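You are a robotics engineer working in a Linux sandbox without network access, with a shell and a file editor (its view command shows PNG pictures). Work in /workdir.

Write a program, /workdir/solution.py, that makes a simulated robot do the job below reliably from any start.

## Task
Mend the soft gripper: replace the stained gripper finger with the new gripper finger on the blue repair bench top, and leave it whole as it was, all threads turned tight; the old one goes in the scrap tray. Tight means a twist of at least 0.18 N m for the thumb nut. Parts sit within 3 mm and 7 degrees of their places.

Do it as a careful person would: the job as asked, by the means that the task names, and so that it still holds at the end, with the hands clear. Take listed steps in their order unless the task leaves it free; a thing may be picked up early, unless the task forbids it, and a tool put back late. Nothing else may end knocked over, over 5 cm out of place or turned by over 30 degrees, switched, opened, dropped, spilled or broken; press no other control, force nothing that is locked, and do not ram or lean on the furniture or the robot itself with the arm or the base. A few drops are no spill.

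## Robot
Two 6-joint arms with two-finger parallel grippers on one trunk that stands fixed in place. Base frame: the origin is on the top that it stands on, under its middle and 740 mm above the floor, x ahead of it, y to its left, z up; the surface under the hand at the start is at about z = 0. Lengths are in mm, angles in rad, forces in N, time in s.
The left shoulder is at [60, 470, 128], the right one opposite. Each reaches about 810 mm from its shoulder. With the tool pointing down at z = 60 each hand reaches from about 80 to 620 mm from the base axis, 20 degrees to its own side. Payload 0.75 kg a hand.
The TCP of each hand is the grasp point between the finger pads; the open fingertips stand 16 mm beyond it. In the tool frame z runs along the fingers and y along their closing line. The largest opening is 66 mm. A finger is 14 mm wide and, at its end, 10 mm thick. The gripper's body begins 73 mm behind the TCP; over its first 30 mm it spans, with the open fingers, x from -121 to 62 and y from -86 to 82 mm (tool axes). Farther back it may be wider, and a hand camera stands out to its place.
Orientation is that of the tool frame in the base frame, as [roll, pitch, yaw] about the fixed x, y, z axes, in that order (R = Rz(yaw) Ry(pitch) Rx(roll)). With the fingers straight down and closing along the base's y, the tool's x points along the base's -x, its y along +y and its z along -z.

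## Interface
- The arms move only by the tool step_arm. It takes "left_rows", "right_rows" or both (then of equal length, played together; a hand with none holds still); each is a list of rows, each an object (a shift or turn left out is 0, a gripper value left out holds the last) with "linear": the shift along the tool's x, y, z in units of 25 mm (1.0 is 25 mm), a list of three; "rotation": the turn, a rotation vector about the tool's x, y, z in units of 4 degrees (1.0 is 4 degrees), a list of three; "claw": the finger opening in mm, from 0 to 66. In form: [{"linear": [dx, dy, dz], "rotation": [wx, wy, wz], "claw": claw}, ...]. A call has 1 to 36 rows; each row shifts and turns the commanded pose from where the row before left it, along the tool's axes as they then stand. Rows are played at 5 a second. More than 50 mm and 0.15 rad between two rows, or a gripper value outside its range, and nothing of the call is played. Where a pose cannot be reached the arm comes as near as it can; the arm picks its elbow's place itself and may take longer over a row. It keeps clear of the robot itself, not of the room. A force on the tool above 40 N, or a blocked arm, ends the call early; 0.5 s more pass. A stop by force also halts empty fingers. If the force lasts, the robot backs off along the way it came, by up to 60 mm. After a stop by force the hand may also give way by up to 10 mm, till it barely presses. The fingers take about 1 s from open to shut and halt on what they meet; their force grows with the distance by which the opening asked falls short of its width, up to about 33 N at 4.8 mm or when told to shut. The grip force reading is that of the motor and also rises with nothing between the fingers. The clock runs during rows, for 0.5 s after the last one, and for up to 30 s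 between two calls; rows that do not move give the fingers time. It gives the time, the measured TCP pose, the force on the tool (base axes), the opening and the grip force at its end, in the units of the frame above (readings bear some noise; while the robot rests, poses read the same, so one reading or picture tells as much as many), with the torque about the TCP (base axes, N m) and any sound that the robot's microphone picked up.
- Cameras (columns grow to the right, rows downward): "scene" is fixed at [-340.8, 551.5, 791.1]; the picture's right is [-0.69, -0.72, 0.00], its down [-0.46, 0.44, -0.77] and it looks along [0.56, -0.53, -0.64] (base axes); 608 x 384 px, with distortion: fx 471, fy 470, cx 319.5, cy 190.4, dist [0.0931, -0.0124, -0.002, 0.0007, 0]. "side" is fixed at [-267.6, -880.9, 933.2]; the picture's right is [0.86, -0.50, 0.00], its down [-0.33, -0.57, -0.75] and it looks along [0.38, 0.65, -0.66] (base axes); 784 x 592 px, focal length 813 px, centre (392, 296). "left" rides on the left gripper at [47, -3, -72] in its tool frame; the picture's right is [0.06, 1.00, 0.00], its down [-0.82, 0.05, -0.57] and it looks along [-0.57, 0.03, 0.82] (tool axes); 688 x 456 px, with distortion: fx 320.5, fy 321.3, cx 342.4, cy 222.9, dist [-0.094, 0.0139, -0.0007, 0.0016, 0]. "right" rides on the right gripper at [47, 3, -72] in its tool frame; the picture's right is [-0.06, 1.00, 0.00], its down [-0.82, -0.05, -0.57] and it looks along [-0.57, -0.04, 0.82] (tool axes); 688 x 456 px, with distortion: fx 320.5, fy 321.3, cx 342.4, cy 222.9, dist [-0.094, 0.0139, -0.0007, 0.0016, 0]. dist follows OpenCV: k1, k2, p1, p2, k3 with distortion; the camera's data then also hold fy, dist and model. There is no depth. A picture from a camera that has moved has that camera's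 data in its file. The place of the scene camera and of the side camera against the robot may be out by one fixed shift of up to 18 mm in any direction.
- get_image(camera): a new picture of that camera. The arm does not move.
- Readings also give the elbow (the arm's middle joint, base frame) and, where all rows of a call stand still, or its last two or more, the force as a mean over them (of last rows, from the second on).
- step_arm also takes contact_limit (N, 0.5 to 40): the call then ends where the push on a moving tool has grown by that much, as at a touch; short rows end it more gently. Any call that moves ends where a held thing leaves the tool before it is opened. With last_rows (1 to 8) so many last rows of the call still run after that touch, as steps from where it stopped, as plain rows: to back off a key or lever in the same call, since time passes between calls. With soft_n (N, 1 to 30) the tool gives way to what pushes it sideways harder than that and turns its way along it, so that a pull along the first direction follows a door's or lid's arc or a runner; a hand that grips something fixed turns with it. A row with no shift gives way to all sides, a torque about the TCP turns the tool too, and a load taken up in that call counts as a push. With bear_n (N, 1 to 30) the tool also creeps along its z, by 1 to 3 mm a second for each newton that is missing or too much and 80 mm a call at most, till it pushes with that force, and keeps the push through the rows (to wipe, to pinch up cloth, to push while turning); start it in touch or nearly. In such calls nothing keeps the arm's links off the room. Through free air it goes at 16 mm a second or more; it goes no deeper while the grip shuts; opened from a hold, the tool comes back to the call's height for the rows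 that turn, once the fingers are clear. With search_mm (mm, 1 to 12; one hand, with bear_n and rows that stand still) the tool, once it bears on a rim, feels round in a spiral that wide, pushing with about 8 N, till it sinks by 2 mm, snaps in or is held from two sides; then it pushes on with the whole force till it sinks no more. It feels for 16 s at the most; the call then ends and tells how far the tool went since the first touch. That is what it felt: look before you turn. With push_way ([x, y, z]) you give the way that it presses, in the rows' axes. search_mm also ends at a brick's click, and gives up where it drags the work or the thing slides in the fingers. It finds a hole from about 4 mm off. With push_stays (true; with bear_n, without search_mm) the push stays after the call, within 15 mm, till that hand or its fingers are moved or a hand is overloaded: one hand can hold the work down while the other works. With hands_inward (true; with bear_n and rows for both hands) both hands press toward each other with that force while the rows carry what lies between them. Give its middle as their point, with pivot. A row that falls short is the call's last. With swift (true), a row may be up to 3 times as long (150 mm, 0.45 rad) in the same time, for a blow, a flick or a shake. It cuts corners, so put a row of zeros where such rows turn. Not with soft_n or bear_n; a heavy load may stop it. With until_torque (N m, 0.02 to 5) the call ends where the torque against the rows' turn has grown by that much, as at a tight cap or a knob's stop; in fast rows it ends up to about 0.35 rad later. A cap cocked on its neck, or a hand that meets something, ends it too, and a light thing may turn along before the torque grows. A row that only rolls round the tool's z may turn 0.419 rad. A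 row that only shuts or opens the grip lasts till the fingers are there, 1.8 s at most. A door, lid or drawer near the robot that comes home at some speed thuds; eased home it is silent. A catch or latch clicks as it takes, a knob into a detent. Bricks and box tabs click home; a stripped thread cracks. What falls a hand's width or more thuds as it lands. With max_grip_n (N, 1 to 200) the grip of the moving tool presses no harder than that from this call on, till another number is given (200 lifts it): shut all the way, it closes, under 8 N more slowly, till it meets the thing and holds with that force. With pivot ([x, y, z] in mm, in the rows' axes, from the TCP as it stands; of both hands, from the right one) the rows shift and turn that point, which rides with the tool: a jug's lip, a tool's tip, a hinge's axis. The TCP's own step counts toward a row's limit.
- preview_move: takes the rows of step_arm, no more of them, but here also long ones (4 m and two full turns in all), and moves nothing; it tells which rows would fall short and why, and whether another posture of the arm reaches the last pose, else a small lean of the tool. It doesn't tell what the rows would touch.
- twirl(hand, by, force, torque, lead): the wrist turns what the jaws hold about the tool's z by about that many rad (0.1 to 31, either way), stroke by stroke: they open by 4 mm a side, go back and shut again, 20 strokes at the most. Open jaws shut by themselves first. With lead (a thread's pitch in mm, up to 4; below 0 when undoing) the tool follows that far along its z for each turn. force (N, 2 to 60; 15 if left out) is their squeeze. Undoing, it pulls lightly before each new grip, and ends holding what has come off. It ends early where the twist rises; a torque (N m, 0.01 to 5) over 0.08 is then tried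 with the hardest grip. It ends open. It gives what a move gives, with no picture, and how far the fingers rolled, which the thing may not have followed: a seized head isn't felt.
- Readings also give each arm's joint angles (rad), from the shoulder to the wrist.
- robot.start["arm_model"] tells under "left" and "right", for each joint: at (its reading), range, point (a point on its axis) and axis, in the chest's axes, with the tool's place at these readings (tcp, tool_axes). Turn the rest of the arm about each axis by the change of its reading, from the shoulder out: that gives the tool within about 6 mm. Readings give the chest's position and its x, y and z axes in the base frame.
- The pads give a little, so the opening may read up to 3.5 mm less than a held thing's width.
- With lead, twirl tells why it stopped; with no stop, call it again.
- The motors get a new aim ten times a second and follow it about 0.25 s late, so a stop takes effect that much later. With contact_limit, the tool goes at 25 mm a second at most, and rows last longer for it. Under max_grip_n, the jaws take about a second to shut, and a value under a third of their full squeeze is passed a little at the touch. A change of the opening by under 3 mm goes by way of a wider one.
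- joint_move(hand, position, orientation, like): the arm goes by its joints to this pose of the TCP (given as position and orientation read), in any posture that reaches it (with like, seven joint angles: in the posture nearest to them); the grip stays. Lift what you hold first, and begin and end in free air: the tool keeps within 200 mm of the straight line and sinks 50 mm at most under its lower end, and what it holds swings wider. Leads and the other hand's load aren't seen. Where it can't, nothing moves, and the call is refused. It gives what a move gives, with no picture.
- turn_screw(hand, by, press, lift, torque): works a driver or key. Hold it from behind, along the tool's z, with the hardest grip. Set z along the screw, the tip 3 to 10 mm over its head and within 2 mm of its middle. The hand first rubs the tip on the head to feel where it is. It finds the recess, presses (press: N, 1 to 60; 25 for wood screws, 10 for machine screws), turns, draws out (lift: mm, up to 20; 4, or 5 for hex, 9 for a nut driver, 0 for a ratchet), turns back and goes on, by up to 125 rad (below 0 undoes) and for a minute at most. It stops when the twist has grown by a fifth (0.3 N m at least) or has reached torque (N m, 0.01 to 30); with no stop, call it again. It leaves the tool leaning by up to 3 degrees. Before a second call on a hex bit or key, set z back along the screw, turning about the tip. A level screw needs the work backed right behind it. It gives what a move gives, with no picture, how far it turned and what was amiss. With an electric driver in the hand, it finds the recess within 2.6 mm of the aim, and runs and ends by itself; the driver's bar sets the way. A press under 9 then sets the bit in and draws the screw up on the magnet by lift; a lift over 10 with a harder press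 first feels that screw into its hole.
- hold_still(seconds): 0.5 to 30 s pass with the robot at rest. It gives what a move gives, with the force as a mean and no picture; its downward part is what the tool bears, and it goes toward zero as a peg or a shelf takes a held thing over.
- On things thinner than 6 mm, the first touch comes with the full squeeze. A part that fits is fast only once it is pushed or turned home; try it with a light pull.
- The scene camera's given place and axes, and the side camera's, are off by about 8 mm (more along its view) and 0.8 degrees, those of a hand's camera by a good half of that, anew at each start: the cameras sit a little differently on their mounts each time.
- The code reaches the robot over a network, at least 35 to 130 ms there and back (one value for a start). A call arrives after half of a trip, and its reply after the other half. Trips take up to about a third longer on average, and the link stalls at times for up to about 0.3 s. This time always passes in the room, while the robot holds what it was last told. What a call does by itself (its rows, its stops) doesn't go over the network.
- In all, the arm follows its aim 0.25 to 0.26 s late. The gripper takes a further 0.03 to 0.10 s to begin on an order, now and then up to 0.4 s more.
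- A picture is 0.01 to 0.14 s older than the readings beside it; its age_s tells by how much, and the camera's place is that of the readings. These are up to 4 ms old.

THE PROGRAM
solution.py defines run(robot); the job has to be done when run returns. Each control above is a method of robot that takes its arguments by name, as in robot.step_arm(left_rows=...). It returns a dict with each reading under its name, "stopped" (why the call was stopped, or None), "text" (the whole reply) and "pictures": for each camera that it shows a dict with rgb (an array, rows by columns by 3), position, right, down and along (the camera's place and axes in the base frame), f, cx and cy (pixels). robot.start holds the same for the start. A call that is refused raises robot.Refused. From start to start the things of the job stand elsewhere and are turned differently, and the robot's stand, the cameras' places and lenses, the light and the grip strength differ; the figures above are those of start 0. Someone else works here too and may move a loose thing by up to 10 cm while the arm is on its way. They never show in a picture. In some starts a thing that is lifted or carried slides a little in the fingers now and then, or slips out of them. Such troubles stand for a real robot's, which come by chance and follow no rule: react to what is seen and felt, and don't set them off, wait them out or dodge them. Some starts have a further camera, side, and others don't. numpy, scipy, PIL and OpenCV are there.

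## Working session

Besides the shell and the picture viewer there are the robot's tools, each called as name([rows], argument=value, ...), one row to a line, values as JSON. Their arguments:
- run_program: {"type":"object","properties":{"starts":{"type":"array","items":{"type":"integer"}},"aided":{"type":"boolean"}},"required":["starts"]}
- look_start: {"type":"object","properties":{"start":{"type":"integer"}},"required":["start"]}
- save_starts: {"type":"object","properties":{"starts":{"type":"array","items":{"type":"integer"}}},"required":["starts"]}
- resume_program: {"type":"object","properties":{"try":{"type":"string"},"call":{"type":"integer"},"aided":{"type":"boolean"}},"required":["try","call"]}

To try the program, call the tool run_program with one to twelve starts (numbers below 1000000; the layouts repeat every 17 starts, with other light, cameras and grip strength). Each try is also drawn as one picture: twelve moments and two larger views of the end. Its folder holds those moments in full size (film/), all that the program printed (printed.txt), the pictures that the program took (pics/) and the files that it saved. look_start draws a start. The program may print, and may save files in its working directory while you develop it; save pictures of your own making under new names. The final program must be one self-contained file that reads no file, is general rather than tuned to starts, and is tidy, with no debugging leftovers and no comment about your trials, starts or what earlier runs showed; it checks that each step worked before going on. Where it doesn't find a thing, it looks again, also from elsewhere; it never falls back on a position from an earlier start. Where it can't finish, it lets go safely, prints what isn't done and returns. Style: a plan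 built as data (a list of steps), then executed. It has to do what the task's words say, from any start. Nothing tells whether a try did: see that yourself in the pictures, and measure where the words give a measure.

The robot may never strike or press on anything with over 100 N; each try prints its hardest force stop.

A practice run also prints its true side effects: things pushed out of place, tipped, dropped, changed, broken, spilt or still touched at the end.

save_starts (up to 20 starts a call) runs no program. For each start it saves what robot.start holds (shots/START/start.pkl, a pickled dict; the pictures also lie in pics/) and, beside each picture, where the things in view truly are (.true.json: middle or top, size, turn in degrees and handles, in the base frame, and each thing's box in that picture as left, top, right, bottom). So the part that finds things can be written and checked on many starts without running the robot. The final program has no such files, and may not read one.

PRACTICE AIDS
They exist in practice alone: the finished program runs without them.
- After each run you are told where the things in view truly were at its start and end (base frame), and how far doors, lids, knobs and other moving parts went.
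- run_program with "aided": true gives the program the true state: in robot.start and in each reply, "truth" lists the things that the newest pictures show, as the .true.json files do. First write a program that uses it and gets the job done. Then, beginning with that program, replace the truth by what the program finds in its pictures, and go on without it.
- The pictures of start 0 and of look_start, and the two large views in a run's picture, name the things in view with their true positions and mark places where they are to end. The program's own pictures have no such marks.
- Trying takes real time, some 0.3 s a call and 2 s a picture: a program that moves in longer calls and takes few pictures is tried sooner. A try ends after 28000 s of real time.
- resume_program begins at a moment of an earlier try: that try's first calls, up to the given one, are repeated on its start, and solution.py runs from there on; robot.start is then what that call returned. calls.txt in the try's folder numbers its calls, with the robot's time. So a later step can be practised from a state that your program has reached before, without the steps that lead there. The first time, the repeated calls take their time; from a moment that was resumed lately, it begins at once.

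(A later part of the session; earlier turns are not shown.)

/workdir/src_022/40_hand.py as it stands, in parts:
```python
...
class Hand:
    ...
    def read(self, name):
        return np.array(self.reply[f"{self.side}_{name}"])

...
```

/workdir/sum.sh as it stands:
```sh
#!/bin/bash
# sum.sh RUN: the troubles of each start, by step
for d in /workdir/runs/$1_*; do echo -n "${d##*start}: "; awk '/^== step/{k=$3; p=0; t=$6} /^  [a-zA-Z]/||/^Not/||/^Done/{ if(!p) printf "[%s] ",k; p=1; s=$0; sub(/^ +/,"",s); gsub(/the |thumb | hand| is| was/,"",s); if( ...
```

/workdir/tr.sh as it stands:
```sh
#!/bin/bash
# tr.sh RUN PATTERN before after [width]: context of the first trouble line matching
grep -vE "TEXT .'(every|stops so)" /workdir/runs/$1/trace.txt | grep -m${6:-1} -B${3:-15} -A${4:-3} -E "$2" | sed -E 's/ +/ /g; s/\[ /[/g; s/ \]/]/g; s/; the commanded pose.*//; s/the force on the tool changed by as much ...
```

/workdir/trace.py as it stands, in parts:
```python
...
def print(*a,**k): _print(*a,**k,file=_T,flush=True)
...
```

run_program(starts=[100,101,102,103,104,105,106,107,108,109,110,111])

```text
start 100: the program ran to its end; ended at 678 s after 358 calls; force stops 0; side effects: none; picture: runs/022_start100/film.png
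truly, at the start (base frame, mm): gripper finger middle [139.0, 87.0, 40.0], turned 90.0 degrees; gripper finger middle [309.0, 183.0, 10.0], turned 97.0 degrees; clamp collar middle [182.0, 88.0, 57.0], turned -90.0 degrees; clamp collar middle [182.0, 12.0, 57.0], turned -90.0 degrees; thumb nut middle [182.0, 88.0, 72.0], turned -90.0 degrees; thumb nut middle [182.0, 12.0, 72.0], turned -90.0 degrees; stained gripper finger middle [139.0, 13.0, 40.0], turned -90.0 degrees; grip scrap top [120.0, -230.0, 4.0], turned -90.0 degrees; scrap tray middle [120.0, -230.0, 15.0], turned -90.0 degrees; leaflet middle [519.0, 359.0, 133.0], turned -91.0 degrees
truly, at the end (base frame, mm): gripper finger middle [139.0, 87.0, 40.0], turned 90.0 degrees; gripper finger middle [139.0, 12.0, 40.0], turned -90.0 degrees; clamp collar middle [182.0, 88.0, 57.0], turned -90.0 degrees; clamp collar middle [182.0, 11.0, 57.0], turned -90.0 degrees; thumb nut middle [182.0, 88.0, 72.0], turned -113.0 degrees; thumb nut middle [182.0, 12.0, 72.0], turned -149.0 degrees; stained gripper finger middle [122.0, -229.0, 14.0], turned -89.0 degrees; grip scrap top [120.0, -230.0, 4.0], turned -90.0 degrees; scrap tray middle [120.0, -230.0, 15.0], turned -90.0 degrees; leaflet middle [519.0, 359.0, 133.0], turned -91.0 degrees
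Done: the new finger is fitted, both thumb nuts are tight, and the stained finger lies in the scrap tray.

start 101: the program ran to its end; ended at 599 s after 343 calls; force stops 0; side effects: none; picture: runs/022_start101/film.png
truly, at the start (base frame, mm): gripper finger middle [139.0, 37.0, 40.0], turned 90.0 degrees; gripper finger middle [138.0, 168.0, 10.0], turned 113.0 degrees; clamp collar middle [182.0, 38.0, 57.0], turned -90.0 degrees; clamp collar middle [182.0, -38.0, 57.0], turned -90.0 degrees; thumb nut middle [182.0, 38.0, 72.0], turned -90.0 degrees; thumb nut middle [182.0, -38.0, 72.0], turned -90.0 degrees; stained gripper finger middle [138.0, -37.0, 40.0], turned -90.0 degrees; grip scrap top [120.0, -280.0, 4.0], turned -90.0 degrees; leaflet middle [475.0, 210.0, 133.0], turned -80.0 degrees; scrap tray middle [120.0, -280.0, 15.0], turned -90.0 degrees
truly, at the end (base frame, mm): gripper finger middle [139.0, 37.0, 40.0], turned 90.0 degrees; gripper finger middle [139.0, -37.0, 40.0], turned -89.0 degrees; clamp collar middle [182.0, 38.0, 57.0], turned -90.0 degrees; clamp collar middle [182.0, -38.0, 57.0], turned -121.0 degrees; thumb nut middle [182.0, 38.0, 72.0], turned -113.0 degrees; thumb nut middle [182.0, -38.0, 72.0], turned -141.0 degrees; stained gripper finger middle [115.0, -281.0, 14.0], turned -90.0 degrees; grip scrap top [120.0, -280.0, 4.0], turned -90.0 degrees; scrap tray middle [120.0, -280.0, 15.0], turned -90.0 degrees; leaflet middle [475.0, 210.0, 133.0], turned -80.0 degrees
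Done: the new finger is fitted, both thumb nuts are tight, and the stained finger lies in the scrap tray.

start 102: the program ran to its end; ended at 573 s after 329 calls; force stops 0; side effects: none; picture: runs/022_start102/film.png
truly, at the start (base frame, mm): gripper finger middle [139.0, 37.0, 40.0], turned 90.0 degrees; gripper finger middle [216.0, 254.0, 10.0], turned 141.0 degrees; clamp collar middle [182.0, 38.0, 57.0], turned -90.0 degrees; clamp collar middle [182.0, -38.0, 57.0], turned -90.0 degrees; thumb nut middle [182.0, 38.0, 72.0], turned -90.0 degrees; thumb nut middle [182.0, -38.0, 72.0], turned -90.0 degrees; stained gripper finger middle [138.0, -37.0, 40.0], turned -90.0 degrees; grip scrap top [120.0, -280.0, 4.0], turned -90.0 degrees; scrap tray middle [120.0, -280.0, 15.0], turned -90.0 degrees; leaflet middle [486.0, 320.0, 133.0], turned -84.0 degrees
truly, at the end (base frame, mm): gripper finger middle [139.0, 37.0, 40.0], turned 90.0 degrees; gripper finger middle [138.0, -37.0, 40.0], turned -90.0 degrees; clamp collar middle [182.0, 38.0, 57.0], turned -90.0 degrees; clamp collar middle [182.0, -37.0, 57.0], turned 131.0 degrees; thumb nut middle [182.0, 38.0, 72.0], turned -112.0 degrees; thumb nut middle [182.0, -38.0, 72.0], turned -108.0 degrees; stained gripper finger middle [127.0, -280.0, 14.0], turned -91.0 degrees; grip scrap top [120.0, -280.0, 4.0], turned -90.0 degrees; scrap tray middle [120.0, -280.0, 15.0], turned -90.0 degrees; leaflet middle [486.0, 320.0, 133.0], turned -84.0 degrees
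Done: the new finger is fitted, both thumb nuts are tight, and the stained finger lies in the scrap tray.

start 103: the program ran to its end; ended at 637 s after 354 calls; force stops 0; side effects: none; picture: runs/022_start103/film.png
truly, at the start (base frame, mm): gripper finger middle [138.0, 37.0, 40.0], turned 90.0 degrees; gripper finger middle [170.0, 170.0, 10.0], turned 66.0 degrees; clamp collar middle [182.0, 38.0, 57.0], turned -90.0 degrees; clamp collar middle [182.0, -38.0, 57.0], turned -90.0 degrees; thumb nut middle [182.0, 38.0, 72.0], turned -90.0 degrees; thumb nut middle [182.0, -38.0, 72.0], turned -90.0 degrees; stained gripper finger middle [138.0, -37.0, 40.0], turned -90.0 degrees; grip scrap top [120.0, -280.0, 4.0], turned -90.0 degrees; leaflet middle [486.0, 252.0, 133.0], turned -83.0 degrees; scrap tray middle [120.0, -280.0, 15.0], turned -90.0 degrees
truly, at the end (base frame, mm): gripper finger middle [138.0, 37.0, 40.0], turned 90.0 degrees; gripper finger middle [138.0, -36.0, 40.0], turned -91.0 degrees; clamp collar middle [182.0, 38.0, 57.0], turned -90.0 degrees; clamp collar middle [182.0, -38.0, 57.0], turned 180.0 degrees; thumb nut middle [182.0, 38.0, 72.0], turned -112.0 degrees; thumb nut middle [182.0, -38.0, 72.0], turned 161.0 degrees; stained gripper finger middle [126.0, -279.0, 14.0], turned -91.0 degrees; grip scrap top [120.0, -280.0, 4.0], turned -90.0 degrees; scrap tray middle [120.0, -280.0, 15.0], turned -90.0 degrees; leaflet middle [486.0, 252.0, 133.0], turned -83.0 degrees
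Done: the new finger is fitted, both thumb nuts are tight, and the stained finger lies in the scrap tray.

start 104: the program ran to its end; ended at 725 s after 399 calls; force stops 0; side effects: none; picture: runs/022_start104/film.png
truly, at the start (base frame, mm): gripper finger middle [139.0, 37.0, 40.0], turned 90.0 degrees; gripper finger middle [291.0, 162.0, 10.0], turned 77.0 degrees; clamp collar middle [182.0, 38.0, 57.0], turned -90.0 degrees; clamp collar middle [182.0, -38.0, 57.0], turned -90.0 degrees; thumb nut middle [182.0, 38.0, 72.0], turned -90.0 degrees; thumb nut middle [182.0, -38.0, 72.0], turned -90.0 degrees; stained gripper finger middle [138.0, -37.0, 40.0], turned -90.0 degrees; grip scrap top [120.0, -280.0, 4.0], turned -90.0 degrees; scrap tray middle [120.0, -280.0, 15.0], turned -90.0 degrees; leaflet middle [485.0, 359.0, 133.0], turned -91.0 degrees
truly, at the end (base frame, mm): gripper finger middle [139.0, 37.0, 40.0], turned 90.0 degrees; gripper finger middle [139.0, -37.0, 40.0], turned -90.0 degrees; clamp collar middle [182.0, 38.0, 57.0], turned -90.0 degrees; clamp collar middle [182.0, -38.0, 57.0], turned -106.0 degrees; thumb nut middle [182.0, 38.0, 72.0], turned -112.0 degrees; thumb nut middle [182.0, -38.0, 72.0], turned -85.0 degrees; stained gripper finger middle [114.0, -280.0, 14.0], turned -89.0 degrees; grip scrap top [120.0, -280.0, 4.0], turned -90.0 degrees; scrap tray middle [120.0, -280.0, 15.0], turned -90.0 degrees; leaflet middle [485.0, 359.0, 133.0], turned -91.0 degrees
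Done: the new finger is fitted, both thumb nuts are tight, and the stained finger lies in the scrap tray.

start 105: the program ran to its end; ended at 634 s after 373 calls; force stops 0; side effects: none; picture: runs/022_start105/film.png
truly, at the start (base frame, mm): gripper finger middle [139.0, 37.0, 40.0], turned 90.0 degrees; gripper finger middle [46.0, 310.0, 10.0], turned 121.0 degrees; clamp collar middle [182.0, 38.0, 57.0], turned -90.0 degrees; clamp collar middle [182.0, -38.0, 57.0], turned -90.0 degrees; thumb nut middle [182.0, 38.0, 72.0], turned -90.0 degrees; thumb nut middle [182.0, -38.0, 72.0], turned -90.0 degrees; stained gripper finger middle [138.0, -37.0, 40.0], turned -90.0 degrees; grip scrap top [120.0, -280.0, 4.0], turned -90.0 degrees; leaflet middle [423.0, 210.0, 133.0], turned -89.0 degrees; scrap tray middle [120.0, -280.0, 15.0], turned -90.0 degrees
truly, at the end (base frame, mm): gripper finger middle [139.0, 37.0, 40.0], turned 90.0 degrees; gripper finger middle [138.0, -36.0, 40.0], turned -90.0 degrees; clamp collar middle [182.0, 38.0, 57.0], turned -90.0 degrees; clamp collar middle [182.0, -37.0, 57.0], turned -168.0 degrees; thumb nut middle [182.0, 38.0, 72.0], turned -113.0 degrees; thumb nut middle [182.0, -38.0, 72.0], turned -152.0 degrees; stained gripper finger middle [123.0, -279.0, 14.0], turned -90.0 degrees; grip scrap top [120.0, -280.0, 4.0], turned -90.0 degrees; scrap tray middle [120.0, -280.0, 15.0], turned -90.0 degrees; leaflet middle [423.0, 210.0, 133.0], turned -89.0 degrees
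Done: the new finger is fitted, both thumb nuts are tight, and the stained finger lies in the scrap tray.

start 106: the program ran to its end; ended at 548 s after 311 calls; force stops 0; side effects: none; picture: runs/022_start106/film.png
truly, at the start (base frame, mm): gripper finger middle [139.0, 37.0, 40.0], turned 90.0 degrees; gripper finger middle [101.0, 242.0, 10.0], turned 129.0 degrees; clamp collar middle [182.0, 38.0, 57.0], turned -90.0 degrees; clamp collar middle [182.0, -38.0, 57.0], turned -90.0 degrees; thumb nut middle [182.0, 38.0, 72.0], turned -90.0 degrees; thumb nut middle [182.0, -38.0, 72.0], turned -90.0 degrees; stained gripper finger middle [138.0, -37.0, 40.0], turned -90.0 degrees; grip scrap top [120.0, -280.0, 4.0], turned -90.0 degrees; leaflet middle [410.0, 310.0, 133.0], turned -86.0 degrees; scrap tray middle [120.0, -280.0, 15.0], turned -90.0 degrees
truly, at the end (base frame, mm): gripper finger middle [139.0, 37.0, 40.0], turned 90.0 degrees; gripper finger middle [138.0, -36.0, 40.0], turned -91.0 degrees; clamp collar middle [182.0, 38.0, 57.0], turned -90.0 degrees; clamp collar middle [182.0, -39.0, 57.0], turned 165.0 degrees; thumb nut middle [182.0, 38.0, 72.0], turned -114.0 degrees; thumb nut middle [182.0, -38.0, 72.0], turned -139.0 degrees; stained gripper finger middle [126.0, -279.0, 14.0], turned -90.0 degrees; grip scrap top [120.0, -280.0, 4.0], turned -90.0 degrees; leaflet middle [410.0, 310.0, 133.0], turned -86.0 degrees; scrap tray middle [120.0, -280.0, 15.0], turned -90.0 degrees
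Done: the new finger is fitted, both thumb nuts are tight, and the stained finger lies in the scrap tray.

start 107: the program ran to its end; ended at 543 s after 312 calls; force stops 0; side effects: none; picture: runs/022_start107/film.png
truly, at the start (base frame, mm): gripper finger middle [139.0, 37.0, 40.0], turned 90.0 degrees; gripper finger middle [203.0, 308.0, 10.0], turned -109.0 degrees; clamp collar middle [182.0, 38.0, 57.0], turned -90.0 degrees; clamp collar middle [182.0, -38.0, 57.0], turned -90.0 degrees; thumb nut middle [182.0, 38.0, 72.0], turned -90.0 degrees; thumb nut middle [182.0, -38.0, 72.0], turned -90.0 degrees; stained gripper finger middle [138.0, -37.0, 40.0], turned -90.0 degrees; grip scrap top [120.0, -280.0, 4.0], turned -90.0 degrees; scrap tray middle [120.0, -280.0, 15.0], turned -90.0 degrees; leaflet middle [456.0, 346.0, 133.0], turned -102.0 degrees
truly, at the end (base frame, mm): gripper finger middle [139.0, 37.0, 40.0], turned 90.0 degrees; gripper finger middle [139.0, -37.0, 40.0], turned -90.0 degrees; clamp collar middle [182.0, 38.0, 57.0], turned -90.0 degrees; clamp collar middle [182.0, -38.0, 57.0], turned -120.0 degrees; thumb nut middle [182.0, 38.0, 72.0], turned -113.0 degrees; thumb nut middle [182.0, -38.0, 72.0], turned -175.0 degrees; stained gripper finger middle [109.0, -280.0, 14.0], turned -88.0 degrees; grip scrap top [120.0, -280.0, 4.0], turned -90.0 degrees; scrap tray middle [120.0, -280.0, 15.0], turned -90.0 degrees; leaflet middle [456.0, 346.0, 133.0], turned -102.0 degrees
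Done: the new finger is fitted, both thumb nuts are tight, and the stained finger lies in the scrap tray.

start 108: the program ran to its end; ended at 644 s after 389 calls; force stops 0; side effects: none; picture: runs/022_start108/film.png
truly, at the start (base frame, mm): gripper finger middle [138.0, 37.0, 40.0], turned 90.0 degrees; gripper finger middle [61.0, 305.0, 10.0], turned 79.0 degrees; clamp collar middle [182.0, 38.0, 57.0], turned -90.0 degrees; clamp collar middle [182.0, -38.0, 57.0], turned -90.0 degrees; thumb nut middle [182.0, 38.0, 72.0], turned -90.0 degrees; thumb nut middle [182.0, -38.0, 72.0], turned -90.0 degrees; stained gripper finger middle [138.0, -37.0, 40.0], turned -90.0 degrees; grip scrap top [120.0, -280.0, 4.0], turned -90.0 degrees; scrap tray middle [120.0, -280.0, 15.0], turned -90.0 degrees; leaflet middle [451.0, 326.0, 133.0], turned -102.0 degrees
truly, at the end (base frame, mm): gripper finger middle [138.0, 37.0, 40.0], turned 90.0 degrees; gripper finger middle [139.0, -37.0, 40.0], turned -90.0 degrees; clamp collar middle [182.0, 38.0, 57.0], turned -90.0 degrees; clamp collar middle [182.0, -38.0, 57.0], turned 180.0 degrees; thumb nut middle [182.0, 38.0, 72.0], turned -112.0 degrees; thumb nut middle [182.0, -38.0, 72.0], turned -168.0 degrees; stained gripper finger middle [122.0, -279.0, 14.0], turned -90.0 degrees; grip scrap top [120.0, -280.0, 4.0], turned -90.0 degrees; scrap tray middle [120.0, -280.0, 15.0], turned -90.0 degrees; leaflet middle [451.0, 326.0, 133.0], turned -102.0 degrees
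Done: the new finger is fitted, both thumb nuts are tight, and the stained finger lies in the scrap tray.

start 109: the program ran to its end; ended at 595 s after 334 calls; force stops 0; side effects: none; picture: runs/022_start109/film.png
truly, at the start (base frame, mm): gripper finger middle [139.0, 87.0, 40.0], turned 90.0 degrees; gripper finger middle [139.0, 271.0, 10.0], turned 30.0 degrees; clamp collar middle [182.0, 88.0, 57.0], turned -90.0 degrees; clamp collar middle [182.0, 12.0, 57.0], turned -90.0 degrees; thumb nut middle [182.0, 88.0, 72.0], turned -90.0 degrees; thumb nut middle [182.0, 12.0, 72.0], turned -90.0 degrees; stained gripper finger middle [139.0, 13.0, 40.0], turned -90.0 degrees; grip scrap top [120.0, -230.0, 4.0], turned -90.0 degrees; scrap tray middle [120.0, -230.0, 15.0], turned -90.0 degrees; leaflet middle [501.0, 390.0, 133.0], turned -89.0 degrees
truly, at the end (base frame, mm): gripper finger middle [139.0, 87.0, 40.0], turned 90.0 degrees; gripper finger middle [138.0, 14.0, 40.0], turned -91.0 degrees; clamp collar middle [182.0, 88.0, 57.0], turned -90.0 degrees; clamp collar middle [182.0, 11.0, 57.0], turned 180.0 degrees; thumb nut middle [182.0, 88.0, 72.0], turned -111.0 degrees; thumb nut middle [182.0, 12.0, 72.0], turned -139.0 degrees; stained gripper finger middle [132.0, -230.0, 14.0], turned -90.0 degrees; grip scrap top [120.0, -230.0, 4.0], turned -90.0 degrees; scrap tray middle [120.0, -230.0, 15.0], turned -90.0 degrees; leaflet middle [501.0, 390.0, 133.0], turned -89.0 degrees
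Done: the new finger is fitted, both thumb nuts are tight, and the stained finger lies in the scrap tray.

start 110: the program ran to its end; ended at 569 s after 325 calls; force stops 0; side effects: none; picture: runs/022_start110/film.png
truly, at the start (base frame, mm): gripper finger middle [139.0, 37.0, 40.0], turned 90.0 degrees; gripper finger middle [92.0, 246.0, 10.0], turned 92.0 degrees; clamp collar middle [182.0, 38.0, 57.0], turned -90.0 degrees; clamp collar middle [182.0, -38.0, 57.0], turned -90.0 degrees; thumb nut middle [182.0, 38.0, 72.0], turned -90.0 degrees; thumb nut middle [182.0, -38.0, 72.0], turned -90.0 degrees; stained gripper finger middle [138.0, -37.0, 40.0], turned -90.0 degrees; grip scrap top [120.0, -280.0, 4.0], turned -90.0 degrees; leaflet middle [449.0, 244.0, 133.0], turned -79.0 degrees; scrap tray middle [120.0, -280.0, 15.0], turned -90.0 degrees
truly, at the end (base frame, mm): gripper finger middle [139.0, 37.0, 40.0], turned 90.0 degrees; gripper finger middle [138.0, -37.0, 40.0], turned -89.0 degrees; clamp collar middle [182.0, 38.0, 57.0], turned -90.0 degrees; clamp collar middle [182.0, -38.0, 57.0], turned -134.0 degrees; thumb nut middle [182.0, 38.0, 72.0], turned -111.0 degrees; thumb nut middle [182.0, -38.0, 72.0], turned 165.0 degrees; stained gripper finger middle [111.0, -296.0, 14.0], turned -86.0 degrees; grip scrap top [120.0, -280.0, 4.0], turned -90.0 degrees; scrap tray middle [120.0, -280.0, 15.0], turned -90.0 degrees; leaflet middle [449.0, 244.0, 133.0], turned -79.0 degrees
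Done: the new finger is fitted, both thumb nuts are tight, and the stained finger lies in the scrap tray.

start 111: the program ran to its end; ended at 724 s after 437 calls; force stops 0; side effects: none; picture: runs/022_start111/film.png
truly, at the start (base frame, mm): gripper finger middle [139.0, 87.0, 40.0], turned 90.0 degrees; gripper finger middle [217.0, 272.0, 10.0], turned -162.0 degrees; clamp collar middle [182.0, 88.0, 57.0], turned -90.0 degrees; clamp collar middle [182.0, 12.0, 57.0], turned -90.0 degrees; thumb nut middle [182.0, 88.0, 72.0], turned -90.0 degrees; thumb nut middle [182.0, 12.0, 72.0], turned -90.0 degrees; stained gripper finger middle [139.0, 13.0, 40.0], turned -90.0 degrees; grip scrap top [120.0, -230.0, 4.0], turned -90.0 degrees; leaflet middle [436.0, 321.0, 133.0], turned -93.0 degrees; scrap tray middle [120.0, -230.0, 15.0], turned -90.0 degrees
truly, at the end (base frame, mm): gripper finger middle [139.0, 87.0, 40.0], turned 90.0 degrees; gripper finger middle [138.0, 14.0, 40.0], turned -90.0 degrees; clamp collar middle [182.0, 88.0, 57.0], turned -90.0 degrees; clamp collar middle [182.0, 13.0, 57.0], turned -76.0 degrees; thumb nut middle [182.0, 88.0, 72.0], turned -111.0 degrees; thumb nut middle [182.0, 12.0, 72.0], turned -159.0 degrees; stained gripper finger middle [119.0, -229.0, 14.0], turned -90.0 degrees; grip scrap top [120.0, -230.0, 4.0], turned -90.0 degrees; scrap tray middle [120.0, -230.0, 15.0], turned -90.0 degrees; leaflet middle [436.0, 321.0, 133.0], turned -93.0 degrees
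Done: the new finger is fitted, both thumb nuts are tight, and the stained finger lies in the scrap tray.
```

```bash
cd /workdir; ./sum.sh 022; for d in runs/022_*; do echo -n "${d##*start}: "; awk '/^== step/{k=$3} / torque /{t[k]=t[k]" "$4} / roll 4 | roll [23] /{n[k]++} END{print n[15],t[15],"| other",n[16],t[16]}' $d/trace.txt; done; cat runs/022_start100/printed.txt | tail -20; ls runs/022_start100
```

```text
100: [17] Done: new finger fitted, both ; t=674
101: [17] Done: new finger fitted, both ; t=596
102: [17] Done: new finger fitted, both ; t=570
103: [17] Done: new finger fitted, both ; t=633
104: [13] right stopped on its way; +[17] Done: new finger fitted, both ; t=722
105: [12] collar does not go home; [17] Done: new finger fitted, both ; t=630
106: [17] Done: new finger fitted, both ; t=544
107: [17] Done: new finger fitted, both ; t=539
108: [17] Done: new finger fitted, both ; t=640
109: [17] Done: new finger fitted, both ; t=591
110: [17] Done: new finger fitted, both ; t=565
111: [11] left stopped on its way; +new finger has slipped out; [12] collar does not go home; [17] Done: new finger fitted, both ; t=720
100: 10  0.162 0.205 0.168 0.238 0.292 0.33 0.368 | other 10  0.16 0.202 0.212 0.262 0.275 0.29
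101: 7  0.168 0.23 0.27 0.275 0.355 | other 9  0.115 0.155 0.192 0.24 0.245 0.262 0.312
102: 20  0.178 0.21 0.238 0.305 0.35 | other 9  0.165 0.2 0.235 0.258 0.292
103: 5  0.16 0.165 0.26 0.255 0.345 | other 9  0.175 0.2 0.22 0.28 0.292
104: 9  0.138 0.162 0.278 0.295 0.34 0.372 | other 9  0.15 0.175 0.178 0.195 0.262 0.268 0.322
105: 9  0.132 0.175 0.175 0.21 0.275 0.275 0.353 | other 10  0.165 0.198 0.22 0.245 0.26 0.33
106: 6  0.155 0.21 0.258 0.325 0.363 | other 10  0.175 0.178 0.215 0.265 0.285 0.308
107: 9  0.202 0.252 0.28 0.325 0.373 | other 9  0.152 0.19 0.208 0.265 0.272 0.322
108: 6  0.192 0.25 0.292 0.3 0.355 | other 9  0.148 0.17 0.215 0.145 0.277 0.315
109: 6  0.188 0.242 0.265 0.298 0.35 | other 9  0.148 0.173 0.215 0.228 0.282 0.295
110: 7  0.162 0.185 0.238 0.31 0.335 0.33 0.398 | other 8  0.128 0.19 0.245 0.25 0.298
111: 11  0.135 0.153 0.205 0.23 0.262 0.33 0.38 | other 9  0.168 0.175 0.21 0.215 0.248 0.295
Done: the new finger is fitted, both thumb nuts are tight, and the stained finger lies in the scrap tray.
calls.txt
film
film.png
log.pkl
pics
printed.txt
solution.py
step0.pkl
step1.pkl
step10.pkl
step11.pkl
step12.pkl
step13.pkl
step14.pkl
step15.pkl
step16.pkl
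step17.pkl
step2.pkl
step3.pkl
step4.pkl
step5.pkl
step6.pkl
step7.pkl
step8.pkl
step9.pkl
trace.txt
```

View /workdir/runs/022_start110/film.png

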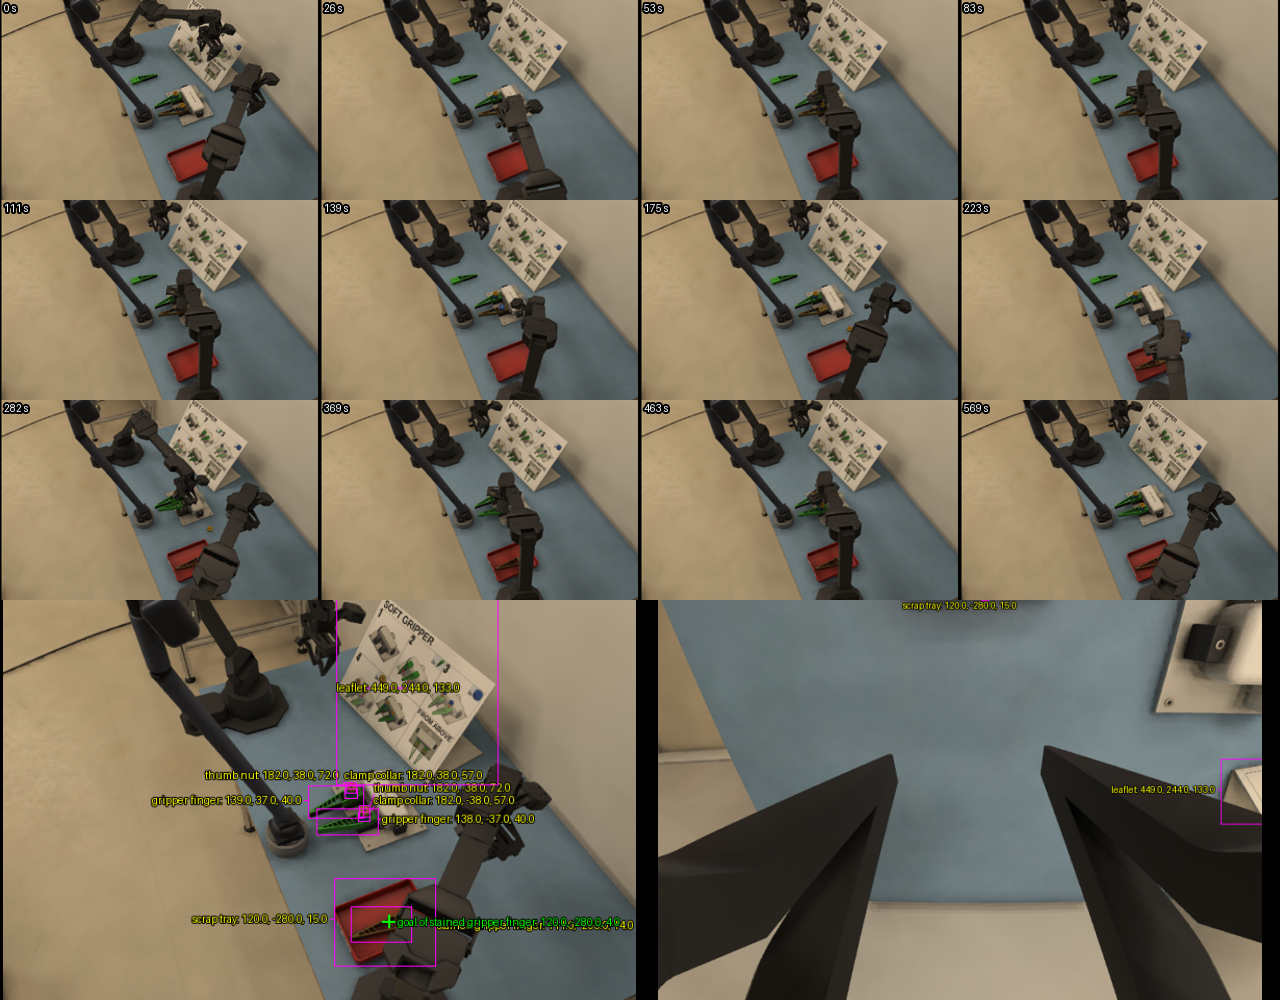

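```bash
cd /workdir && ./tr.sh 022_start104 "stopped on its way" 8 22 190 | grep -v "^ [0-9]* [0-9]*s locate" ; echo ------; ./tr.sh 022_start111 "stopped on its way" 7 22 190; echo -----;  ./tr.sh 022_start105 "does not go home" 22 3 190;  echo -----;  ./tr.sh 022_start111 "does not go home" 22 3 190
```

```text
 188 344s lower r [245.1 -172.1 17.6] gap [0.1 0.6 0.4] [0.2 -0.1 0.2] F[0.4 -0.8 0.7] Tz-0.02 w46.1/0
 189 345s jaws 0 [245. -172.8 17.1] F[0.1 0.2 4.5] Tz0.04 w24.9/33
 190 346s shift r [245. -172.8 39.5] gap [0.8 0.2 2.3] [0.1 -0.1 0.3] F[0.8 0.6 -2.2] Tz-0.01 w24.9/32
 192 349s shift r [244.2 -173. 110.1] gap [-1.6 -2.3 -0.1] [-0.1 0.1 -0.1] F[0.8 0.5 -3.4] Tz-0.02 w0.0/24
 STOP 193 stopped in row 1 (right hand): the held thing left the tool
 194 350s settle [245.2 -170.8 110.7] F[-0.4 -0.6 -1.6] Tz0.01 w0.0/23
 194 350s shift r [161.4 -38.5 110.1] gap [-83.8 132.3 -0.7] [1. -0. 19.1] F[-0.4 -0.6 -1.6] Tz0.01 w0.0/23
 the right hand was stopped on its way
 the thumb nut is no longer in the jaws
 195 352s jaws 12.0 [245.3 -170.6 110.9] F[-0.1 -0.8 -0.5] Tz0.02 w12.0/0
 196 353s shift r [245.3 -170.6 130.] gap [0.4 -0.1 -0.] [0.2 -0.2 -0.3] F[-0.4 0.7 -2.1] Tz0.00 w12.0/0
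 197 355s jaws 66.0 [245.6 -170.1 130.9] F[-0.1 0.1 -2.8] Tz0.02 w65.7/0
 199 365s shift r [185.5 -170.7 220.] gap [-2.1 -3.6 -4.1] [-0.4 0.7 -0.1] F[1.6 3.3 0.9] Tz0.04 w65.7/0
 201 365s grasp [243.6 -171.6 16.5] yaw -58 lean 0 open 45 room 25.9
 202 369s jaws 45.39457359083676 [187.6 -167.3 224.3] F[0.6 1.3 1.] Tz-0.04 w45.8/0
 203 372s shift r [243.6 -171.6 130.] gap [1.1 1.3 2.3] [0.3 -0.2 0.1] F[0. 0.6 0.9] Tz-0.01 w45.8/0
 204 374s shift r [243.6 -171.6 71.5] gap [-0.4 -0.2 -0.2] [0.1 -0. 0.3] F[0. -0.4 1.6] Tz0.02 w45.8/0
 206 374s grasp [247. -170.3 21.5] yaw -62 lean 0 open 45 room 29.2
 207 379s shift r [247. -170.3 53.5] gap [-0. 0.3 -0.1] [-0.2 0.3 -0.4] F[0.5 0.4 2.] Tz0.05 w45.8/0
 208 381s shift r [247. -170.3 38.5] gap [-0.6 -0.9 0.7] [0. -0.3 0.2] F[0.1 0.9 2.] Tz0.03 w45.8/0
 209 382s lower r [247. -170.3 21.5] gap [-0.6 0.7 -1.2] [-0. 0.1 0.2] F[0.1 0.5 1.9] Tz-0.02 w45.8/0
 210 384s jaws 0 [247.5 -171.1 22.2] F[1.5 0.7 8.5] Tz0.02 w25.0/32
 211 385s shift r [247.5 -171.1 40.7] gap [0.7 1.2 4.4] [0.4 -0.2 -0.2] F[-0.6 -0.5 -3.9] Tz-0.02 w25.0/33
 214 387s shift r [246.8 -172.3 51.4] gap [-0.4 -0.6 -0.6] [-0. 0. 0.1] F[0.2 0.3 -2.9] Tz-0.05 w25.0/33
 215 393s shift r [305.6 -173.7 51.4] gap [-0.3 -1.8 -1.9] [-0.4 0.4 -0.3] F[2.1 2.4 -2.1] Tz-0.08 w25.0/33
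 216 394s shift r [305.6 -173.7 38.7] gap [0. -1. -7.] [-0.9 0.3 0.3] F[0. -0.3 0.8] Tz-0.09 w25.0/34
------
 149 266s jaws 0 [237.9 235.5 18.2] F[0.7 -2.1 5.3] Tz0.01 w31.0/34
 150 267s shift l [237.9 235.5 40.2] gap [1.9 -3.2 4.] [-0.3 -0.2 0.] F[-0.1 -1. -4.4] Tz0.03 w31.0/33
 151 267s locate new finger 0.85/88 [221.3 284.3 26.8] -70.8 tilt 1.0 hold [0.3 0.1 -0.4] [0.1 0.5] 
 152 269s shift l [188. 278.8 40.] gap [-2.5 2. -2.2] [0.2 0.5 0.2] F[1.5 -2.6 -0.8] Tz-0.03 w31.0/33
 STOP 153 stopped in row 17 (left hand): the held thing left the tool
 154 274s settle [184.9 279.2 40.] F[-1.2 0.8 0.3] Tz0.03 w0.1/24
 154 274s shift l [188. 278.8 40.6] gap [3.1 -0.4 0.6] [-0.8 -0.4 0.8] F[-1.2 0.8 0.3] Tz0.03 w0.1/24
 the left hand was stopped on its way
 the new finger is no longer in the jaws
 155 276s jaws 12.1 [184. 280.1 39.4] F[-0.2 1.5 -0.2] Tz0.03 w12.0/0
 156 278s shift l [184. 280.1 130.] gap [2.9 -0.1 3.3] [-0.9 -0.7 -0.1] F[-0.3 -0.2 -2.7] Tz0.05 w12.0/0
 157 279s jaws 66.0 [180.7 280.5 127.2] F[0. -0.8 -2.4] Tz0.01 w65.6/0
 158 281s shift l [127.7 278. 220.] gap [-2. 3.4 -1.6] [-0.2 0. -0.1] F[-0.7 -0.9 -1.8] Tz-0.01 w65.6/0
 159 281s locate new finger 0.94/190 0.46/190 0.75/190 0.83/225 0.51/194 0.42/195 0.59/190 0.39/192 [131.5 288.4 8.] -7.9 tilt 1.9 
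 160 284s shift l [71.5 288.4 220.] gap [-0.2 -1.5 -1.7] [0.9 0.4 -0.1] F[0.6 -2.6 0.8] Tz-0.03 w65.6/0
 161 284s sight True 0.76/322 [1.7 -3.2 1.6] [7.4 4. -1.5]
 161 284s locate new finger 0.94/203 0.94/203 0.92/191 0.54/202 0.52/203 0.43/201 0.91/238 0.46/202 0.38/202 [140.3 288. 8.9] -6.7 tilt 7.5 
 162 284s grasp [187.3 280.4 16.] yaw -7 lean 7 open 52 room 34.3
 163 289s jaws 51.99999999999142 [78.3 287.8 222.1] F[0.3 -0.7 0.2] Tz-0.02 w51.9/0
 164 291s shift l [187. 273.3 130.] gap [1.8 -0.8 3.] [-1.1 -0.5 0.] F[-0.7 1.9 0.7] Tz0.01 w51.9/0
 165 292s shift l [187. 273.3 70.6] gap [-0.2 2.7 1.8] [-0.5 -0.2 0.3] F[1.2 -0.6 1.8] Tz-0.01 w51.9/0
 166 292s locate new finger 0.80/121 0.23/156 0.26/188 0.25/171 0.34/157 0.25/156 0.24/156 0.55/180 0.28/216 [144.5 281.6 6.5] -5.0 tilt 4.9 
 167 292s grasp [191.6 275.8 15.3] yaw -5 lean 5 open 52 room 35.9
 168 296s shift l [191.2 273.1 47.2] gap [0.5 -1.9 -0.2] [0. 0.3 -0.] F[0.2 -0.5 1.1] Tz-0.07 w51.9/0
 169 297s shift l [191.4 274.3 32.2] gap [-0.9 0.1 -0.3] [0.3 -0.1 -0.5] F[0.2 -0.2 1.8] Tz0.02 w51.9/0
 STOP 170 stopped in row 6 (left hand): contact
 171 300s settle [192. 275.6 18.7] F[0. 1.2 0.2] Tz0.02 w51.6/0
 171 300s lower l [191.6 275.8 15.3] gap [-0.4 0.1 -3.4] [0. 0.2 0.2] F[0. 1.2 0.2] Tz0.02 w51.6/0
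 172 301s shift l [192. 275.6 21.7] gap [0.5 -0.1 1.] [0. 0.2 0.2] F[0.8 -1.6 -2.7] Tz0.03 w52.1/0
 173 302s jaws 0 [191.7 275.8 22.1] F[-0.3 0.4 0.3] Tz0.04 w32.0/32
-----
 186 335s sight True 0.62/320 0.64/320 [2. -0.8 3.5] [-5.4 -14.9 -1.7]
 186 335s locate collar 0.72/59 [186. -51.3 97.8] 0.3 tilt 0.3 hold [-0.3 -0. 3.1] [1.9 0.3] 
 187 338s shift r [183.1 -52.9 101.1] gap [0.2 0.6 -1.7] [-0.2 -0.1 -0.2] F[-0.7 1. 1.2] Tz0.02 w26.3/33 load@stud[-0.2 -0.5 79.7]
 STOP 188 stopped in row 6 (right hand): contact
 189 340s settle [183. -54.2 95.5] F[-0.2 -4.2 -1.1] Tz0.05 w26.3/33 load@stud[-0. -1.4 72.3]
 189 340s lower r [183.1 -52.9 71.1] gap [0. 1.3 -24.3] [0. -0. -0.1] F[-0.2 -4.2 -1.1] Tz0.05 w26.3/33 load@stud[-0. -1.4 72.3]
 190 341s shift r [183.1 -52.1 101.1] gap [0.3 -1. 0.7] [0. -0. -0.1] F[-1.6 -3.8 -1.3] Tz0.01 w26.3/34 load@stud[-0.3 1.8 77.3]
 191 342s shift r [183.1 -52.1 101.1] gap [0.1 -0.3 0.6] [0.2 -0.1 -0.1] F[2. 4.3 0.1] Tz0.02 w26.3/33 load@stud[-0.2 1. 77.4]
 STOP 192 stopped in row 7 (right hand): contact
 193 345s settle [181.9 -50.9 94.8] F[1.4 4.2 0.1] Tz-0.01 w26.3/33 load@stud[-1.2 2.5 71.7]
 193 345s lower r [183.1 -52.1 71.1] gap [1.2 -1.2 -23.7] [-1.2 0.2 -0.] F[1.4 4.2 0.1] Tz-0.01 w26.3/33 load@stud[-1.2 2.5 71.7]
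 194 346s shift r [183.8 -53.3 101.1] gap [1.3 0.5 2.3] [-0.1 -0. -0.1] F[0. -0.6 -1.4] Tz0.02 w26.3/33 load@stud[-0.6 -0.8 75.7]
 195 347s shift r [183.8 -53.3 101.1] gap [0.5 -0.2 -0.6] [-0.1 -0. -0.1] F[-0.7 -2.1 -1.2] Tz0.02 w26.3/33 load@stud[0.2 -0.1 78.6]
 STOP 196 stopped in row 7 (right hand): contact
 197 350s settle [183.4 -53.2 95.3] F[-0.6 -0.7 -2.] Tz-0.02 w26.2/33 load@stud[0.3 -0.1 72.2]
 197 350s lower r [183.8 -53.3 71.1] gap [0.4 -0.1 -24.2] [-0.7 0. -0.2] F[-0.6 -0.7 -2.] Tz-0.02 w26.2/33 load@stud[0.3 -0.1 72.2]
 STOP 198 stopped in row 6 (right hand): contact
 199 352s settle [183.6 -52. 95.4] F[-0.9 -1.6 -2.5] Tz-0.03 w26.2/33 load@stud[0.6 1.3 72.3]
 199 352s lower r [183.1 -52.9 71.1] gap [-0.5 -0.9 -24.3] [-1.1 0.2 -0.] F[-0.9 -1.6 -2.5] Tz-0.03 w26.2/33 load@stud[0.6 1.3 72.3]
 TEXT ['the right tool went since the first touch: [-4.9, 3.6, 0.3]']
 201 371s settle [179.5 -45.7 95.5] F[-0.8 -0.5 -0.8] Tz0.03 w26.2/33 load@stud[-3.6 8.1 72.4]
 201 371s bear 6 3 {'search_mm': 3} [179.5 -45.7 95.5] F[-0.8 -0.5 -0.8] Tz0.03 w26.2/33 load@stud[-3.6 8.1 72.4]
 the collar does not go home
 202 372s shift r [179.5 -45.7 115.7] gap [-0.4 -0.4 -1.2] [0.3 -0. -0.] F[0.5 1.3 -2.4] Tz-0.03 w26.2/33 load@stud[-3.3 8.4 93.9]
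 203 372s locate collar 0.71/59 [180.4 -44.6 100.7] -0.4 tilt 2.2 hold [-0.8 0.1 3.3] [0.9 0.5] 
 204 372s sight True 0.65/309 [2.1 -1.8 3.1] [-9.6 -15.7 -1.4]
-----
 250 414s shift r [191.2 20.7 101.7] gap [0.2 1.7 1.9] [0.3 0.1 0.2] F[-0.9 -5. -1.2] Tz0.00 w26.1/33 load@stud[-0.2 -1.8 76.1]
 251 415s shift r [191.2 20.7 101.7] gap [-0.8 -1.3 -1.3] [0.1 0.1 0.1] F[-1. -5.7 -1.] Tz-0.04 w26.1/33 load@stud[0.8 1.3 79.3]
 252 416s shift r [191.2 20.7 101.7] gap [-0.5 -1.7 1.9] [-0.2 -0.2 0.] F[1.2 5.8 0.8] Tz0.03 w26.1/33 load@stud[0.5 1.8 76.1]
 STOP 253 stopped in row 7 (right hand): contact
 254 419s settle [192.5 18.7 97.6] F[-0.6 0.5 -1.4] Tz0.01 w26.1/33 load@stud[1.2 -1.8 73.9]
 254 419s lower r [191.2 20.7 71.7] gap [-1.3 2. -25.9] [-0.5 -0.2 -0.2] F[-0.6 0.5 -1.4] Tz0.01 w26.1/33 load@stud[1.2 -1.8 73.9]
 255 420s shift r [190.4 21.9 101.7] gap [-3.9 1.2 -5.7] [-0.4 -0.2 -0.1] F[-2.3 -6.8 -1.1] Tz0.01 w26.1/33 load@stud[3.1 0.2 83.7]
 256 421s shift r [190.4 21.9 101.7] gap [0.5 -0.1 -1.5] [-0. -0.1 -0.1] F[0.3 -1.5 0.9] Tz-0.01 w26.1/32 load@stud[-1.3 1.3 79.5]
 STOP 257 stopped in row 6 (right hand): contact
 258 424s settle [190.1 21.9 96.4] F[-0.8 -1.9 -1.] Tz0.01 w26.1/33 load@stud[-1.1 1.4 72.6]
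 258 424s lower r [190.4 21.9 71.7] gap [0.4 -0. -24.6] [-0.3 0.1 0.] F[-0.8 -1.9 -1.] Tz0.01 w26.1/33 load@stud[-1.1 1.4 72.6]
 259 425s shift r [191.1 21.1 101.7] gap [1.2 0.3 1.7] [0.2 0. 0.] F[-0.5 -3.2 -1.2] Tz0.00 w26.1/33 load@stud[-1.2 0.1 76.3]
 260 426s shift r [191.1 21.1 101.7] gap [-0.7 0. 0.7] [0.1 0.1 -0.1] F[-0.8 -1.9 -1.] Tz0.00 w26.1/33 load@stud[0.7 0.4 77.3]
 STOP 261 stopped in row 8 (right hand): contact
 262 429s settle [192.5 20.9 97.7] F[-1.6 -4.8 -1.4] Tz0.00 w26.1/33 load@stud[1.3 0.4 74.]
 262 429s lower r [191.1 21.1 71.7] gap [-1.3 0.2 -26.] [-0.4 0.2 0.3] F[-1.6 -4.8 -1.4] Tz0.00 w26.1/33 load@stud[1.3 0.4 74.]
 STOP 263 stopped in row 5 (right hand): contact
 264 431s settle [192.7 20.9 96.9] F[0. -4.7 -2.3] Tz-0.01 w26.1/33 load@stud[1.7 0.5 73.2]
 264 431s lower r [191.2 20.7 71.7] gap [-1.5 -0.3 -25.2] [-0.6 0.4 0.3] F[0. -4.7 -2.3] Tz-0.01 w26.1/33 load@stud[1.7 0.5 73.2]
 TEXT ['the right tool went since the first touch: [3.6, -3.5, -0.2]']
 266 450s settle [197.4 20.8 97.3] F[-1. -4.3 -0.9] Tz0.03 w26.1/34 load@stud[6.5 0.6 73.5]
 266 450s bear 6 3 {'search_mm': 3} [197.4 20.8 97.3] F[-1. -4.3 -0.9] Tz0.03 w26.1/34 load@stud[6.5 0.6 73.5]
 the collar does not go home
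 267 451s shift r [197.4 20.8 116.1] gap [-0. 0.4 4.7] [0.8 -0.2 0.4] F[0.5 0.4 -2.2] Tz-0.02 w26.1/33 load@stud[6.4 -0.1 87.7]
 268 451s locate collar 0.86/56 [197.1 20.7 94.4] -1.9 tilt 0.7 hold [0.5 0.1 4.] [1.3 1.1] 
 269 451s sight True 0.70/350 [-0.5 2.1 0.9] [18.9 4. 0.3]
```

```bash
cd /workdir && cat src/*.py > /tmp/s.py && awk 'length>120{print FILENAME": "FNR": "length": "$0}' src/*.py; python3 -m pyflakes /tmp/s.py 2>&1 | head; python3 - <<'EOF'
import ast,re,collections
s=open('/tmp/s.py').read(); t=ast.parse(s)
names=[n.name for n in ast.walk(t) if isinstance(n,(ast.FunctionDef,ast.ClassDef))]
names+=[x.id for n in t.body if isinstance(n,ast.Assign) for g in n.targets for x in ast.walk(g) if isinstance(x,ast.Name)]
print([n for n in names if len(re.findall(r'\b'+n+r'\b',s))<2])
EOF
python3 --version
```

```text
src/20_models.py: 89: 123:     blade = np.array([corners[k] for k in ("tip", "heel", "back", "root")] + [(-27, 6, -56), (-27, 25, -56), (22, 4, -34)])
src/60_job.py: 179: 123:                      or self.locate(hand, picture, thing, [hand.pose @ hold for hold in thing.slid()], [5, 6, 4, 4, 4, 4]))
src/60_job.py: 355: 121:         tool, spot, yaw = self.choose(hand, [option(rank, spot, yaw) for rank, spot in enumerate(spots) for yaw in yaws])
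python3.13: No module named pyflakes
['__matmul__', '__call__', '__add__']
Python 3.13.15
```

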